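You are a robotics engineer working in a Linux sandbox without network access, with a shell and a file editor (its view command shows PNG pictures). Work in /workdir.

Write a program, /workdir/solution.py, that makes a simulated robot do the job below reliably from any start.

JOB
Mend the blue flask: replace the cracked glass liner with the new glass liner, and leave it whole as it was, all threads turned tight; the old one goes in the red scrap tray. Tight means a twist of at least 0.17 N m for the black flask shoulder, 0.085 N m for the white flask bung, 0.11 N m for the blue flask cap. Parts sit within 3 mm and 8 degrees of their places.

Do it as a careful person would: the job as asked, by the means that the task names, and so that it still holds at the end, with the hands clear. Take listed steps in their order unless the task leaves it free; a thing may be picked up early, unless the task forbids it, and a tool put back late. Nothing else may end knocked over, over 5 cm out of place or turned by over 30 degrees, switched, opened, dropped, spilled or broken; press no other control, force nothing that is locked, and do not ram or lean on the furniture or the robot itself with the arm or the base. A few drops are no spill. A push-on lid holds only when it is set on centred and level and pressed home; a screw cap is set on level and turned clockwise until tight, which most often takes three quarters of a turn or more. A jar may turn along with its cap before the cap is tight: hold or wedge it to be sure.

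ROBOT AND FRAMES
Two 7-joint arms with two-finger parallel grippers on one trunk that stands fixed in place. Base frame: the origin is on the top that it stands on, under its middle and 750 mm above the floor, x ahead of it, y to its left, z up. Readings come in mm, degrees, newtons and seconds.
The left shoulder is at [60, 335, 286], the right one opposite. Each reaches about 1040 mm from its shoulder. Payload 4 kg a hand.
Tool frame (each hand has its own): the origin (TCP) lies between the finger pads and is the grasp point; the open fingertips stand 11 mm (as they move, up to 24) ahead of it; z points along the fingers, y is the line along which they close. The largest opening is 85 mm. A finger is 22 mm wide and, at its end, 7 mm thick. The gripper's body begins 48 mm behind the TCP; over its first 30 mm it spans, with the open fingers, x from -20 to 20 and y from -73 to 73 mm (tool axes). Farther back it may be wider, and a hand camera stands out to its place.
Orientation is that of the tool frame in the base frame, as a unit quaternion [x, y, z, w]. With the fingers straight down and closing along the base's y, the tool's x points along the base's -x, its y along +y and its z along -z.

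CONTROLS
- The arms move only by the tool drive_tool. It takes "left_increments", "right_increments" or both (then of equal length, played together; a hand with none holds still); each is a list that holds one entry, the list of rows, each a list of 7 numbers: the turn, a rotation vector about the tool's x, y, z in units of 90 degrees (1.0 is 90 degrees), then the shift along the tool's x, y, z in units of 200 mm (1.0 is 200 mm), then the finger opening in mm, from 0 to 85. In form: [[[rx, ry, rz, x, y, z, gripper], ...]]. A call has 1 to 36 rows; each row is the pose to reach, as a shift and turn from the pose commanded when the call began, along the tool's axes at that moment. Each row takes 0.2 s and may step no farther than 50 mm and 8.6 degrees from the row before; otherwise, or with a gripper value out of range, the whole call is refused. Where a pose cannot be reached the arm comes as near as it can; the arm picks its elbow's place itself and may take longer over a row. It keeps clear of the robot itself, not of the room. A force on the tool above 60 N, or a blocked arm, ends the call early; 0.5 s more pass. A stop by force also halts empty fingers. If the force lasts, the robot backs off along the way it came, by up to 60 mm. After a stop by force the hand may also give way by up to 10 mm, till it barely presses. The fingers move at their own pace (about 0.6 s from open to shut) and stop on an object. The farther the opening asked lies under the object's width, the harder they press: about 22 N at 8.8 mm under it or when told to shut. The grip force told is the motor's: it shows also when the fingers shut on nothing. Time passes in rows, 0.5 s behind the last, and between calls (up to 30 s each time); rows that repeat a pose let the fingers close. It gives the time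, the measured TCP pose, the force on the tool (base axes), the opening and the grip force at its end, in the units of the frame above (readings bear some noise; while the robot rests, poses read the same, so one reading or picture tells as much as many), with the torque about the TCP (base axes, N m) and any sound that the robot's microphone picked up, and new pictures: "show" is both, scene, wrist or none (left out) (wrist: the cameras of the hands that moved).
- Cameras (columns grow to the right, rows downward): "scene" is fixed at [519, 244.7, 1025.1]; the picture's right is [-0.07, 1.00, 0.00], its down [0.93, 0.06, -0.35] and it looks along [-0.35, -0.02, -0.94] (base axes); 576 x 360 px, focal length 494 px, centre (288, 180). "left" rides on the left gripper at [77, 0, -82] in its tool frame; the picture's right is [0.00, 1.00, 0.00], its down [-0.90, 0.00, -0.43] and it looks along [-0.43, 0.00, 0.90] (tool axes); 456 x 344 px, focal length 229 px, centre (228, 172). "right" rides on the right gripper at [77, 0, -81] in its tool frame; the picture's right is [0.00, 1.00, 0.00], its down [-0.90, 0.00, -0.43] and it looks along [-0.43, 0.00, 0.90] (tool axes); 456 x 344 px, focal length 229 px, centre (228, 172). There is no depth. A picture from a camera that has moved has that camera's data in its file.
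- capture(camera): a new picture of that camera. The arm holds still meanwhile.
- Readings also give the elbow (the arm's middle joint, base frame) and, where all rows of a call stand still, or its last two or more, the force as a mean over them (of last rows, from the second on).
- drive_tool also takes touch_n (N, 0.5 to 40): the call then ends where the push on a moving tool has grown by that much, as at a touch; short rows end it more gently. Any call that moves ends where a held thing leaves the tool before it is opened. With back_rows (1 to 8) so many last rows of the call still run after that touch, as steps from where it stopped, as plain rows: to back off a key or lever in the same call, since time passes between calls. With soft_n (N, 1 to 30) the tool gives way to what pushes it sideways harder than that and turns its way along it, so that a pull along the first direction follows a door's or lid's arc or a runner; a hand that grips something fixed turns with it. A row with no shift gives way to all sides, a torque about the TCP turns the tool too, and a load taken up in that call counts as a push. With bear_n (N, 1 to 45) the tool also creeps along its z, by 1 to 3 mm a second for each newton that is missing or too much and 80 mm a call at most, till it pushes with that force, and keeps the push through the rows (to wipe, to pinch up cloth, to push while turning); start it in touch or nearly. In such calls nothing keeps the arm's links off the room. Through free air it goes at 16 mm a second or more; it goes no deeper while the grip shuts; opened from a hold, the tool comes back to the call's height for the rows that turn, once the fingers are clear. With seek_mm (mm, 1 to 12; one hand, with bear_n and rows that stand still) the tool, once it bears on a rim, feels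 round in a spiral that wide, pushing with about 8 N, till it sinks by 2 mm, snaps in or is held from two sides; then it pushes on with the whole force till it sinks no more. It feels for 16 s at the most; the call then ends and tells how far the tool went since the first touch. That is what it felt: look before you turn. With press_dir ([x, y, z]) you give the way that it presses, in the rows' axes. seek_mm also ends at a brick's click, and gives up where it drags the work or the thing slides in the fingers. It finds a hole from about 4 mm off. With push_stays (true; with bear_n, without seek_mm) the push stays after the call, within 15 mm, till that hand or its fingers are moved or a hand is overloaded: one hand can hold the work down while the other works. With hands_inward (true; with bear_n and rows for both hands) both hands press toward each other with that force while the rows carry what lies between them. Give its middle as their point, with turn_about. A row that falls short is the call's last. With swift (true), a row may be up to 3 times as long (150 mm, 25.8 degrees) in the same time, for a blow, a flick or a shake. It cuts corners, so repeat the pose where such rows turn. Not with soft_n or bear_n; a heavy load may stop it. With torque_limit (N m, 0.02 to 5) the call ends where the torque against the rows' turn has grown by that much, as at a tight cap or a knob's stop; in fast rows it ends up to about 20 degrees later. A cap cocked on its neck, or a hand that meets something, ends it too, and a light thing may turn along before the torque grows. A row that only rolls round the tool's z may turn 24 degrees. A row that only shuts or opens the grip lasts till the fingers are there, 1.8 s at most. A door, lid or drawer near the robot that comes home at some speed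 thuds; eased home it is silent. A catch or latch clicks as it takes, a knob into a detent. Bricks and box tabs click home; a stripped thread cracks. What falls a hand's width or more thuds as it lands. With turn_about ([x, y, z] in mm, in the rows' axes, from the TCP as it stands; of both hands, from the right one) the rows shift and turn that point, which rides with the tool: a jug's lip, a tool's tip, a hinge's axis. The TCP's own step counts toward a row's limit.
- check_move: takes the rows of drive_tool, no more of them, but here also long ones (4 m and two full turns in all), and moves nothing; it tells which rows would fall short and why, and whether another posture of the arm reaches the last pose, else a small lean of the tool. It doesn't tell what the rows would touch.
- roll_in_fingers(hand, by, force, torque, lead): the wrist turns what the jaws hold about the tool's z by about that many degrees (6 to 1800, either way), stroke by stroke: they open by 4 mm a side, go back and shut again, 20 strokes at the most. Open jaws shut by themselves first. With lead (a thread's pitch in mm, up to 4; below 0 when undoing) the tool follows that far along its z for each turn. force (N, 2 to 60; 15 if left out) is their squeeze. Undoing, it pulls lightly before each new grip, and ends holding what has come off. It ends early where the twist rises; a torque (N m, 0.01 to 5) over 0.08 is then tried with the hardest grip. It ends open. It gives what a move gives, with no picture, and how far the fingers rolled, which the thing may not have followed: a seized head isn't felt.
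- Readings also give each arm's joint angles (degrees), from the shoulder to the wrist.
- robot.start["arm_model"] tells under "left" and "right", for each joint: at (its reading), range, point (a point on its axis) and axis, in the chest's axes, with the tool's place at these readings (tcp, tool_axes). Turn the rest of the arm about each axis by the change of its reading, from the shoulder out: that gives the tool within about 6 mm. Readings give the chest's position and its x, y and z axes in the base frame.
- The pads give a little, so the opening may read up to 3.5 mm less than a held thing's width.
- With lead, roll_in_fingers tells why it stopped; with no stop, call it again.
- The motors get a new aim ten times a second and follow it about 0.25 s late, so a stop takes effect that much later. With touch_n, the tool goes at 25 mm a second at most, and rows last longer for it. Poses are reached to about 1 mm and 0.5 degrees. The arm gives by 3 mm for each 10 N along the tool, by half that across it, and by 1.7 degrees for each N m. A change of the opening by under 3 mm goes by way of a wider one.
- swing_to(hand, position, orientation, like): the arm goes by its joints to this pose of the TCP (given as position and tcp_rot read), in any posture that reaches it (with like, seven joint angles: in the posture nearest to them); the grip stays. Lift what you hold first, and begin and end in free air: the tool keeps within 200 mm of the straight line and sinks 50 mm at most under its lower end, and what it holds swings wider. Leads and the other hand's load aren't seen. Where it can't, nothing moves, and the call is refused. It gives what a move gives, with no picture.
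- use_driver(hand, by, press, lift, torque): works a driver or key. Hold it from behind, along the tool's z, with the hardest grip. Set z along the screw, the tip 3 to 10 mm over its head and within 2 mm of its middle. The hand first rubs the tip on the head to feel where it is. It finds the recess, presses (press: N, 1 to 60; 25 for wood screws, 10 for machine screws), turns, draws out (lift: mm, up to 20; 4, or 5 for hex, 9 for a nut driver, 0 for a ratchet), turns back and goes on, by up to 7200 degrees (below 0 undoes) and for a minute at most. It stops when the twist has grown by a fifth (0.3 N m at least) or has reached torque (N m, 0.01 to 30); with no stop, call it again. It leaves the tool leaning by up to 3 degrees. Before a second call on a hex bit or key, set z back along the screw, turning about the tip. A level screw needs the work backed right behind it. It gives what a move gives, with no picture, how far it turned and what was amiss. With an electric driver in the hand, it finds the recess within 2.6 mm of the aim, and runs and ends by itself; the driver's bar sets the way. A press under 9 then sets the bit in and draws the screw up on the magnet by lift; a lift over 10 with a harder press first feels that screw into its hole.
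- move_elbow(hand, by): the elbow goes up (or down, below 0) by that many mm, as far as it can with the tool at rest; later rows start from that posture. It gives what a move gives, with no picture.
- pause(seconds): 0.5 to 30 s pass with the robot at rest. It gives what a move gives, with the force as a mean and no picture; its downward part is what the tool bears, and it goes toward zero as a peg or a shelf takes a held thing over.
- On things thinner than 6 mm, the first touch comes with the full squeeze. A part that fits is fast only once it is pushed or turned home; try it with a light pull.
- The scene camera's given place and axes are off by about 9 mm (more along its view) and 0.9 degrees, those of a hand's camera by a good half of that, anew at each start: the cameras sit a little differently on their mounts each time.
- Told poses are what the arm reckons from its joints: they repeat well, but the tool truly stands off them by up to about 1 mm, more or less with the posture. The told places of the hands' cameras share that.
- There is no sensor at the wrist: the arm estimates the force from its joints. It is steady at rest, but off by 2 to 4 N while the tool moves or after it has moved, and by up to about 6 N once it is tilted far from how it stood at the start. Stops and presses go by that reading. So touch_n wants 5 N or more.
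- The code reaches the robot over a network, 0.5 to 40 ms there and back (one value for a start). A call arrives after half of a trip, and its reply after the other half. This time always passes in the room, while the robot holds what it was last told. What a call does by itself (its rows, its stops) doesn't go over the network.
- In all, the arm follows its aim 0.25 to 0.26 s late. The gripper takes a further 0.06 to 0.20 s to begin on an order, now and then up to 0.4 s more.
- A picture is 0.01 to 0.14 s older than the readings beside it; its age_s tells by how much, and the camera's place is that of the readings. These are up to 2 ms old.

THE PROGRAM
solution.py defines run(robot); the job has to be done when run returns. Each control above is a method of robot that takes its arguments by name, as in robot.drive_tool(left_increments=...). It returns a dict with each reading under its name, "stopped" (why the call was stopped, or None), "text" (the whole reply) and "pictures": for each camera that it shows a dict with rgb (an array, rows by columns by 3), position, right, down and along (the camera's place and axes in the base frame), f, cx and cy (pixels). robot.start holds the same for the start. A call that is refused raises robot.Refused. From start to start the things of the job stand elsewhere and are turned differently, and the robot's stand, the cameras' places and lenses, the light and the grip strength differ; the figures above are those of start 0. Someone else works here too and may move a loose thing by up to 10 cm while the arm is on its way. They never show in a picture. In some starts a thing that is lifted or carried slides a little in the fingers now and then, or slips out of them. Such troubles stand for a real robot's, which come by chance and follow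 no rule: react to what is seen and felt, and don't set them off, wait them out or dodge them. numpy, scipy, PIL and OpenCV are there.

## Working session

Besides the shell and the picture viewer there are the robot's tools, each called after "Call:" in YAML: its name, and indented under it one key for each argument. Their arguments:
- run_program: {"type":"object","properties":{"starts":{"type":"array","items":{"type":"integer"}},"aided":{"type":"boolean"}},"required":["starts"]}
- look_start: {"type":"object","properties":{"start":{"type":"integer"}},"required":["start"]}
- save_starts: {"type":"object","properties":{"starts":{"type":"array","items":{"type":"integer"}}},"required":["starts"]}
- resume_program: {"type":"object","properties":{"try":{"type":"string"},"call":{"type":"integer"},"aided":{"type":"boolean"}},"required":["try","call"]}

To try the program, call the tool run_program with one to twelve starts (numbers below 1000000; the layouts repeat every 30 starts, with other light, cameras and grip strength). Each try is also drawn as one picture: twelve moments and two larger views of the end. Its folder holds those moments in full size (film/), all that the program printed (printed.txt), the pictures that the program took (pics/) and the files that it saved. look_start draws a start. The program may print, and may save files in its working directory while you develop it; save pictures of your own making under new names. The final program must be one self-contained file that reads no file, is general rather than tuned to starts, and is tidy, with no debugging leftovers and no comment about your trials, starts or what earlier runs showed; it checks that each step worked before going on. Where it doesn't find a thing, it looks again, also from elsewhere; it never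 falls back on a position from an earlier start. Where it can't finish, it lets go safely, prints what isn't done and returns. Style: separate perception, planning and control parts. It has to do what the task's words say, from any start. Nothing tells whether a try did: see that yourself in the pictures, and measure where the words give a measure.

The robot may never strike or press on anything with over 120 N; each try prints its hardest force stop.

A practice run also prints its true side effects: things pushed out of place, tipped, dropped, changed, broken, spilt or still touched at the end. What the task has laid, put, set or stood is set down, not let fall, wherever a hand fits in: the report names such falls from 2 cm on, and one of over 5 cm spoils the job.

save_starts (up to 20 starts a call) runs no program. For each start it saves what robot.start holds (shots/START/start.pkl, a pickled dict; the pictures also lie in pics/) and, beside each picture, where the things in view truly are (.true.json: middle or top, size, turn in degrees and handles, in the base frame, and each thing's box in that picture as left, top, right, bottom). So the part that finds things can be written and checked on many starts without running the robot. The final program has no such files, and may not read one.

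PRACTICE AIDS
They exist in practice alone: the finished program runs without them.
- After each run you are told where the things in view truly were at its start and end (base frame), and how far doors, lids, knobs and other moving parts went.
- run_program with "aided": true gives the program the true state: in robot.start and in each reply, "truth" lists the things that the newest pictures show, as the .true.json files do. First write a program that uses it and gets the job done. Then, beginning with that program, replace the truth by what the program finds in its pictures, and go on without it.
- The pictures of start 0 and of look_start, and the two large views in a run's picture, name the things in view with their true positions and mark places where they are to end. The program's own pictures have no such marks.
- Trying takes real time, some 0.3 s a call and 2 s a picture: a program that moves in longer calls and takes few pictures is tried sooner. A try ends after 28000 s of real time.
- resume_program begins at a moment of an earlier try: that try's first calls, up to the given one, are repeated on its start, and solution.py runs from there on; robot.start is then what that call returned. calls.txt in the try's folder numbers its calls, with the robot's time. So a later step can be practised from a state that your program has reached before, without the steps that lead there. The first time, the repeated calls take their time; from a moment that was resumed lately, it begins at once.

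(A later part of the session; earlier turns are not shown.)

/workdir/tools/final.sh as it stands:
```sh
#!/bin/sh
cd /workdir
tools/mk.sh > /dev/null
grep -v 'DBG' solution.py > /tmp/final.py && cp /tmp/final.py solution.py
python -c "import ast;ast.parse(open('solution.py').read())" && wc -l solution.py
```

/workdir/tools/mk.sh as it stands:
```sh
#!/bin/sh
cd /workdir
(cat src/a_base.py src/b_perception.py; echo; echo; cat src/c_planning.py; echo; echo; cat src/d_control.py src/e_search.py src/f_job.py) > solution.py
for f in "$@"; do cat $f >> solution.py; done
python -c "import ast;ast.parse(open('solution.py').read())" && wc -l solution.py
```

Call:
run_program:
  starts: [195,225]
  aided: false

```text
start 195: the program ran to its end; ended at 792 s after 371 calls; force stops 0; side effects: none; picture: runs/077_start195/film.png
truly, at the start (base frame, mm): new glass liner middle [259.0, -111.0, 75.0], turned 105.0 degrees; black flask shoulder middle [175.0, -100.0, 146.0], turned -90.0 degrees; blue flask cap middle [175.0, -100.0, 171.0], turned -90.0 degrees; scrap tray top [145.0, 129.0, 4.0], turned -94.0 degrees; flask leaflet middle [435.0, 21.0, 133.0], turned -82.0 degrees; blue flask case middle [175.0, -100.0, 69.0], turned -90.0 degrees
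truly, at the end (base frame, mm): new glass liner middle [174.0, -100.0, 91.0], turned -14.0 degrees; green buffer ring middle [174.0, -100.0, 143.0], turned 105.0 degrees; yellow centring ring middle [174.0, -100.0, 153.0], turned -105.0 degrees; orange lip seal middle [174.0, -99.0, 164.0], turned -104.0 degrees; black flask shoulder middle [174.0, -100.0, 146.0], turned 31.0 degrees; blue flask cap middle [174.0, -100.0, 171.0], turned 31.0 degrees; cracked glass liner middle [145.0, 130.0, 79.0], turned -101.0 degrees; scrap tray top [145.0, 129.0, 4.0], turned -94.0 degrees; address label middle [205.0, 430.0, 75.0], turned -90.0 degrees; label feeder middle [246.0, 430.0, 38.0], turned -90.0 degrees
The flask is mended.

start 225: the program ran to its end; ended at 678 s after 321 calls; force stops 0; side effects: none; picture: runs/077_start225/film.png
truly, at the start (base frame, mm): new glass liner middle [259.0, -111.0, 75.0], turned 105.0 degrees; black flask shoulder middle [175.0, -100.0, 146.0], turned -90.0 degrees; blue flask cap middle [175.0, -100.0, 171.0], turned -90.0 degrees; scrap tray top [145.0, 129.0, 4.0], turned -94.0 degrees; flask leaflet middle [435.0, 21.0, 133.0], turned -82.0 degrees
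truly, at the end (base frame, mm): new glass liner middle [175.0, -99.0, 91.0], turned 1.0 degrees; black flask shoulder middle [175.0, -99.0, 146.0], turned 52.0 degrees; blue flask cap middle [175.0, -99.0, 171.0], turned 52.0 degrees; cracked glass liner middle [142.0, 132.0, 79.0], turned -108.0 degrees; scrap tray top [145.0, 129.0, 4.0], turned -94.0 degrees; address label middle [205.0, 430.0, 75.0], turned -90.0 degrees; label feeder middle [246.0, 430.0, 38.0], turned -90.0 degrees
The flask is mended.
```

```bash
cd /workdir && tools/final.sh; for s in 195 225; do echo == $s; grep "DBG ledge\|DBG tighten\|DBG cap" runs/077_start$s/log.txt | cut -c1-170; done; grep -B7 "DBG ledge" runs/077_start195/log.txt | cut -c1-170 | sed -n '1,8p;28,60p'
```

```text
1866 solution.py
== 195
DBG ledge 165.3 165.3
DBG ledge 170.4 165.3
DBG ledge 167.2 165.3
DBG tighten 1.8999999999999773 120.08577408339117 None [-0.8, 0.15, 0.05]
DBG ledge 166.0 165.3
DBG tighten 0.6999999999999886 69.22664633177091 stopped in row 10 (right hand): the torque grew by the amount asked; the commanded pose is now the measured one [-0.16, 0
DBG ledge 165.8 165.3
DBG tighten 0.5 2.7173686414587763 stopped in row 2 (right hand): the torque grew by the amount asked; the commanded pose is now the measured one [-0.32, 0.13, -0.02]
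DBG cap 20.0 180.0 11.465104671590169 stopped in row 4 (right hand): the torque grew by the amount asked; the commanded pose is now the measured one [-0.32, -0.04, -0.08]
== 225
DBG ledge 165.3 165.3
DBG ledge 170.0 165.3
DBG ledge 166.9 165.3
DBG tighten 1.5999999999999943 120.18783255157356 None [0.11, 0.39, -0.22]
DBG ledge 165.6 165.3
DBG tighten 0.29999999999998295 71.94559890239125 stopped in row 10 (right hand): the torque grew by the amount asked; the commanded pose is now the measured one [0.0, 0.
DBG ledge 164.5 165.3
DBG tighten -0.8000000000000114 2.6154207913421033 stopped in row 2 (right hand): the torque grew by the amount asked; the commanded pose is now the measured one [0.22, 0
DBG cap 20.0 166.0 7.0376222372049 stopped in row 4 (right hand): the torque grew by the amount asked; the commanded pose is now the measured one [0.05, 0.07, -0.14]
#40 [127.2] r n=2  p=[174.3, -98.3, 214.9] yaw=-116 tilt=0.3 F=[1.4, 0.4, 0.9] w=80.0 e=[65, -332, 707]   
#41 [129.4] r n=8 {'touch_n': 7.0} p=[174.7, -98.5, 176.8] yaw=-116 tilt=0.1 F=[0.7, -0.2, 2.6] w=80.0 e=[91, -309, 705]   
#42 [130.1] r n=1  p=[174.8, -98.3, 176.9] yaw=-116 tilt=0.3 F=[0.1, -0.5, 2.3] w=80.0 e=[91, -310, 705]   
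#43 [132.0] r n=4  p=[174.7, -98.4, 184.7] yaw=-176 tilt=0.1 F=[1.9, 1.5, -1.0] w=80.0 e=[72, -306, 706]   
#44 [132.9] r n=2  p=[174.0, -98.3, 174.3] yaw=-176 tilt=0.1 F=[2.4, 2.0, 1.8] w=80.0 e=[73, -298, 705]   
#45 [134.6] r n=1  p=[174.3, -98.4, 174.6] yaw=-176 tilt=0.0 F=[0.8, 2.6, 1.5] w=60.0 e=[73, -298, 705]   
#46 [136.5] r n=7 {'bear_n': 40.0} p=[175.1, -97.9, 165.3] yaw=-176 tilt=0.3 F=[-3.5, -5.5, 39.9] w=59.5 e=[76, -289, 704]   
DBG ledge 165.3 165.3
#346 [750.4] r n=7 {'bear_n': 3.0} p=[175.6, -98.2, 166.6] yaw=-177 tilt=0.7 F=[4.7, 0.4, 2.9] w=58.9 e=[103, -302, 704]   
#347 [752.0] r n=1  p=[175.8, -98.3, 166.6] yaw=-177 tilt=0.7 F=[1.7, 1.9, 1.1] w=80.0 e=[103, -302, 704]   
#348 [754.2] r n=8  p=[173.7, -97.5, 172.7] yaw=-56 tilt=0.1 F=[0.9, 1.6, -0.4] w=80.0 e=[259, -345, 656]   
#349 [755.1] r n=2  p=[175.0, -96.3, 173.7] yaw=-56 tilt=0.1 F=[-0.4, 1.3, 0.0] w=80.0 e=[259, -345, 656]   
#350 [757.1] move_r n=0 {'by': 48.82698883181274} p=[175.0, -97.0, 173.7] yaw=-56 tilt=0.1 F=[-0.1, 0.7, -0.3] w=80.0 e=[137, -322, 700]   
#351 [758.7] r n=1  p=[175.4, -96.8, 173.8] yaw=-56 tilt=0.3 F=[0.5, 0.2, -0.4] w=59.5 e=[139, -320, 698]   
#352 [760.6] r n=7 {'bear_n': 40.0} p=[174.3, -96.1, 166.0] yaw=-56 tilt=0.6 F=[-0.8, -6.9, 40.2] w=58.9 e=[149, -315, 696]   
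DBG ledge 166.0 165.3
#353 [763.9] r n=15 {'bear_n': 40.0, 'torque_limit': 0.28} p=[175.8, -96.8, 165.7] yaw=-126 tilt=0.3 F=[1.6, -0.2, 4.9] w=58.9 e=[118, -306, 701]  STOP the torque grew by
DBG tighten 0.6999999999999886 69.22664633177091 stopped in row 10 (right hand): the torque grew by the amount asked; the commanded pose is now the measured one [-0.16, 0
#354 [764.9] r n=1  p=[175.8, -96.8, 165.5] yaw=-126 tilt=0.4 F=[1.8, 0.5, 1.8] w=80.0 e=[119, -304, 701]   
#355 [766.5] r n=5  p=[176.0, -96.4, 173.6] yaw=-56 tilt=0.3 F=[0.8, 1.3, 0.1] w=80.0 e=[211, -339, 679]   
#356 [767.4] r n=2  p=[174.6, -97.0, 173.5] yaw=-57 tilt=0.3 F=[0.1, 1.0, 1.0] w=80.0 e=[209, -341, 678]   
#357 [769.0] r n=1  p=[174.5, -97.2, 173.6] yaw=-57 tilt=0.3 F=[-0.9, 1.8, 0.5] w=59.2 e=[209, -341, 678]   
#358 [770.9] r n=7 {'bear_n': 40.0} p=[173.9, -95.6, 165.8] yaw=-57 tilt=0.3 F=[-0.7, -5.5, 40.9] w=58.9 e=[212, -332, 677]   
DBG ledge 165.8 165.3
```

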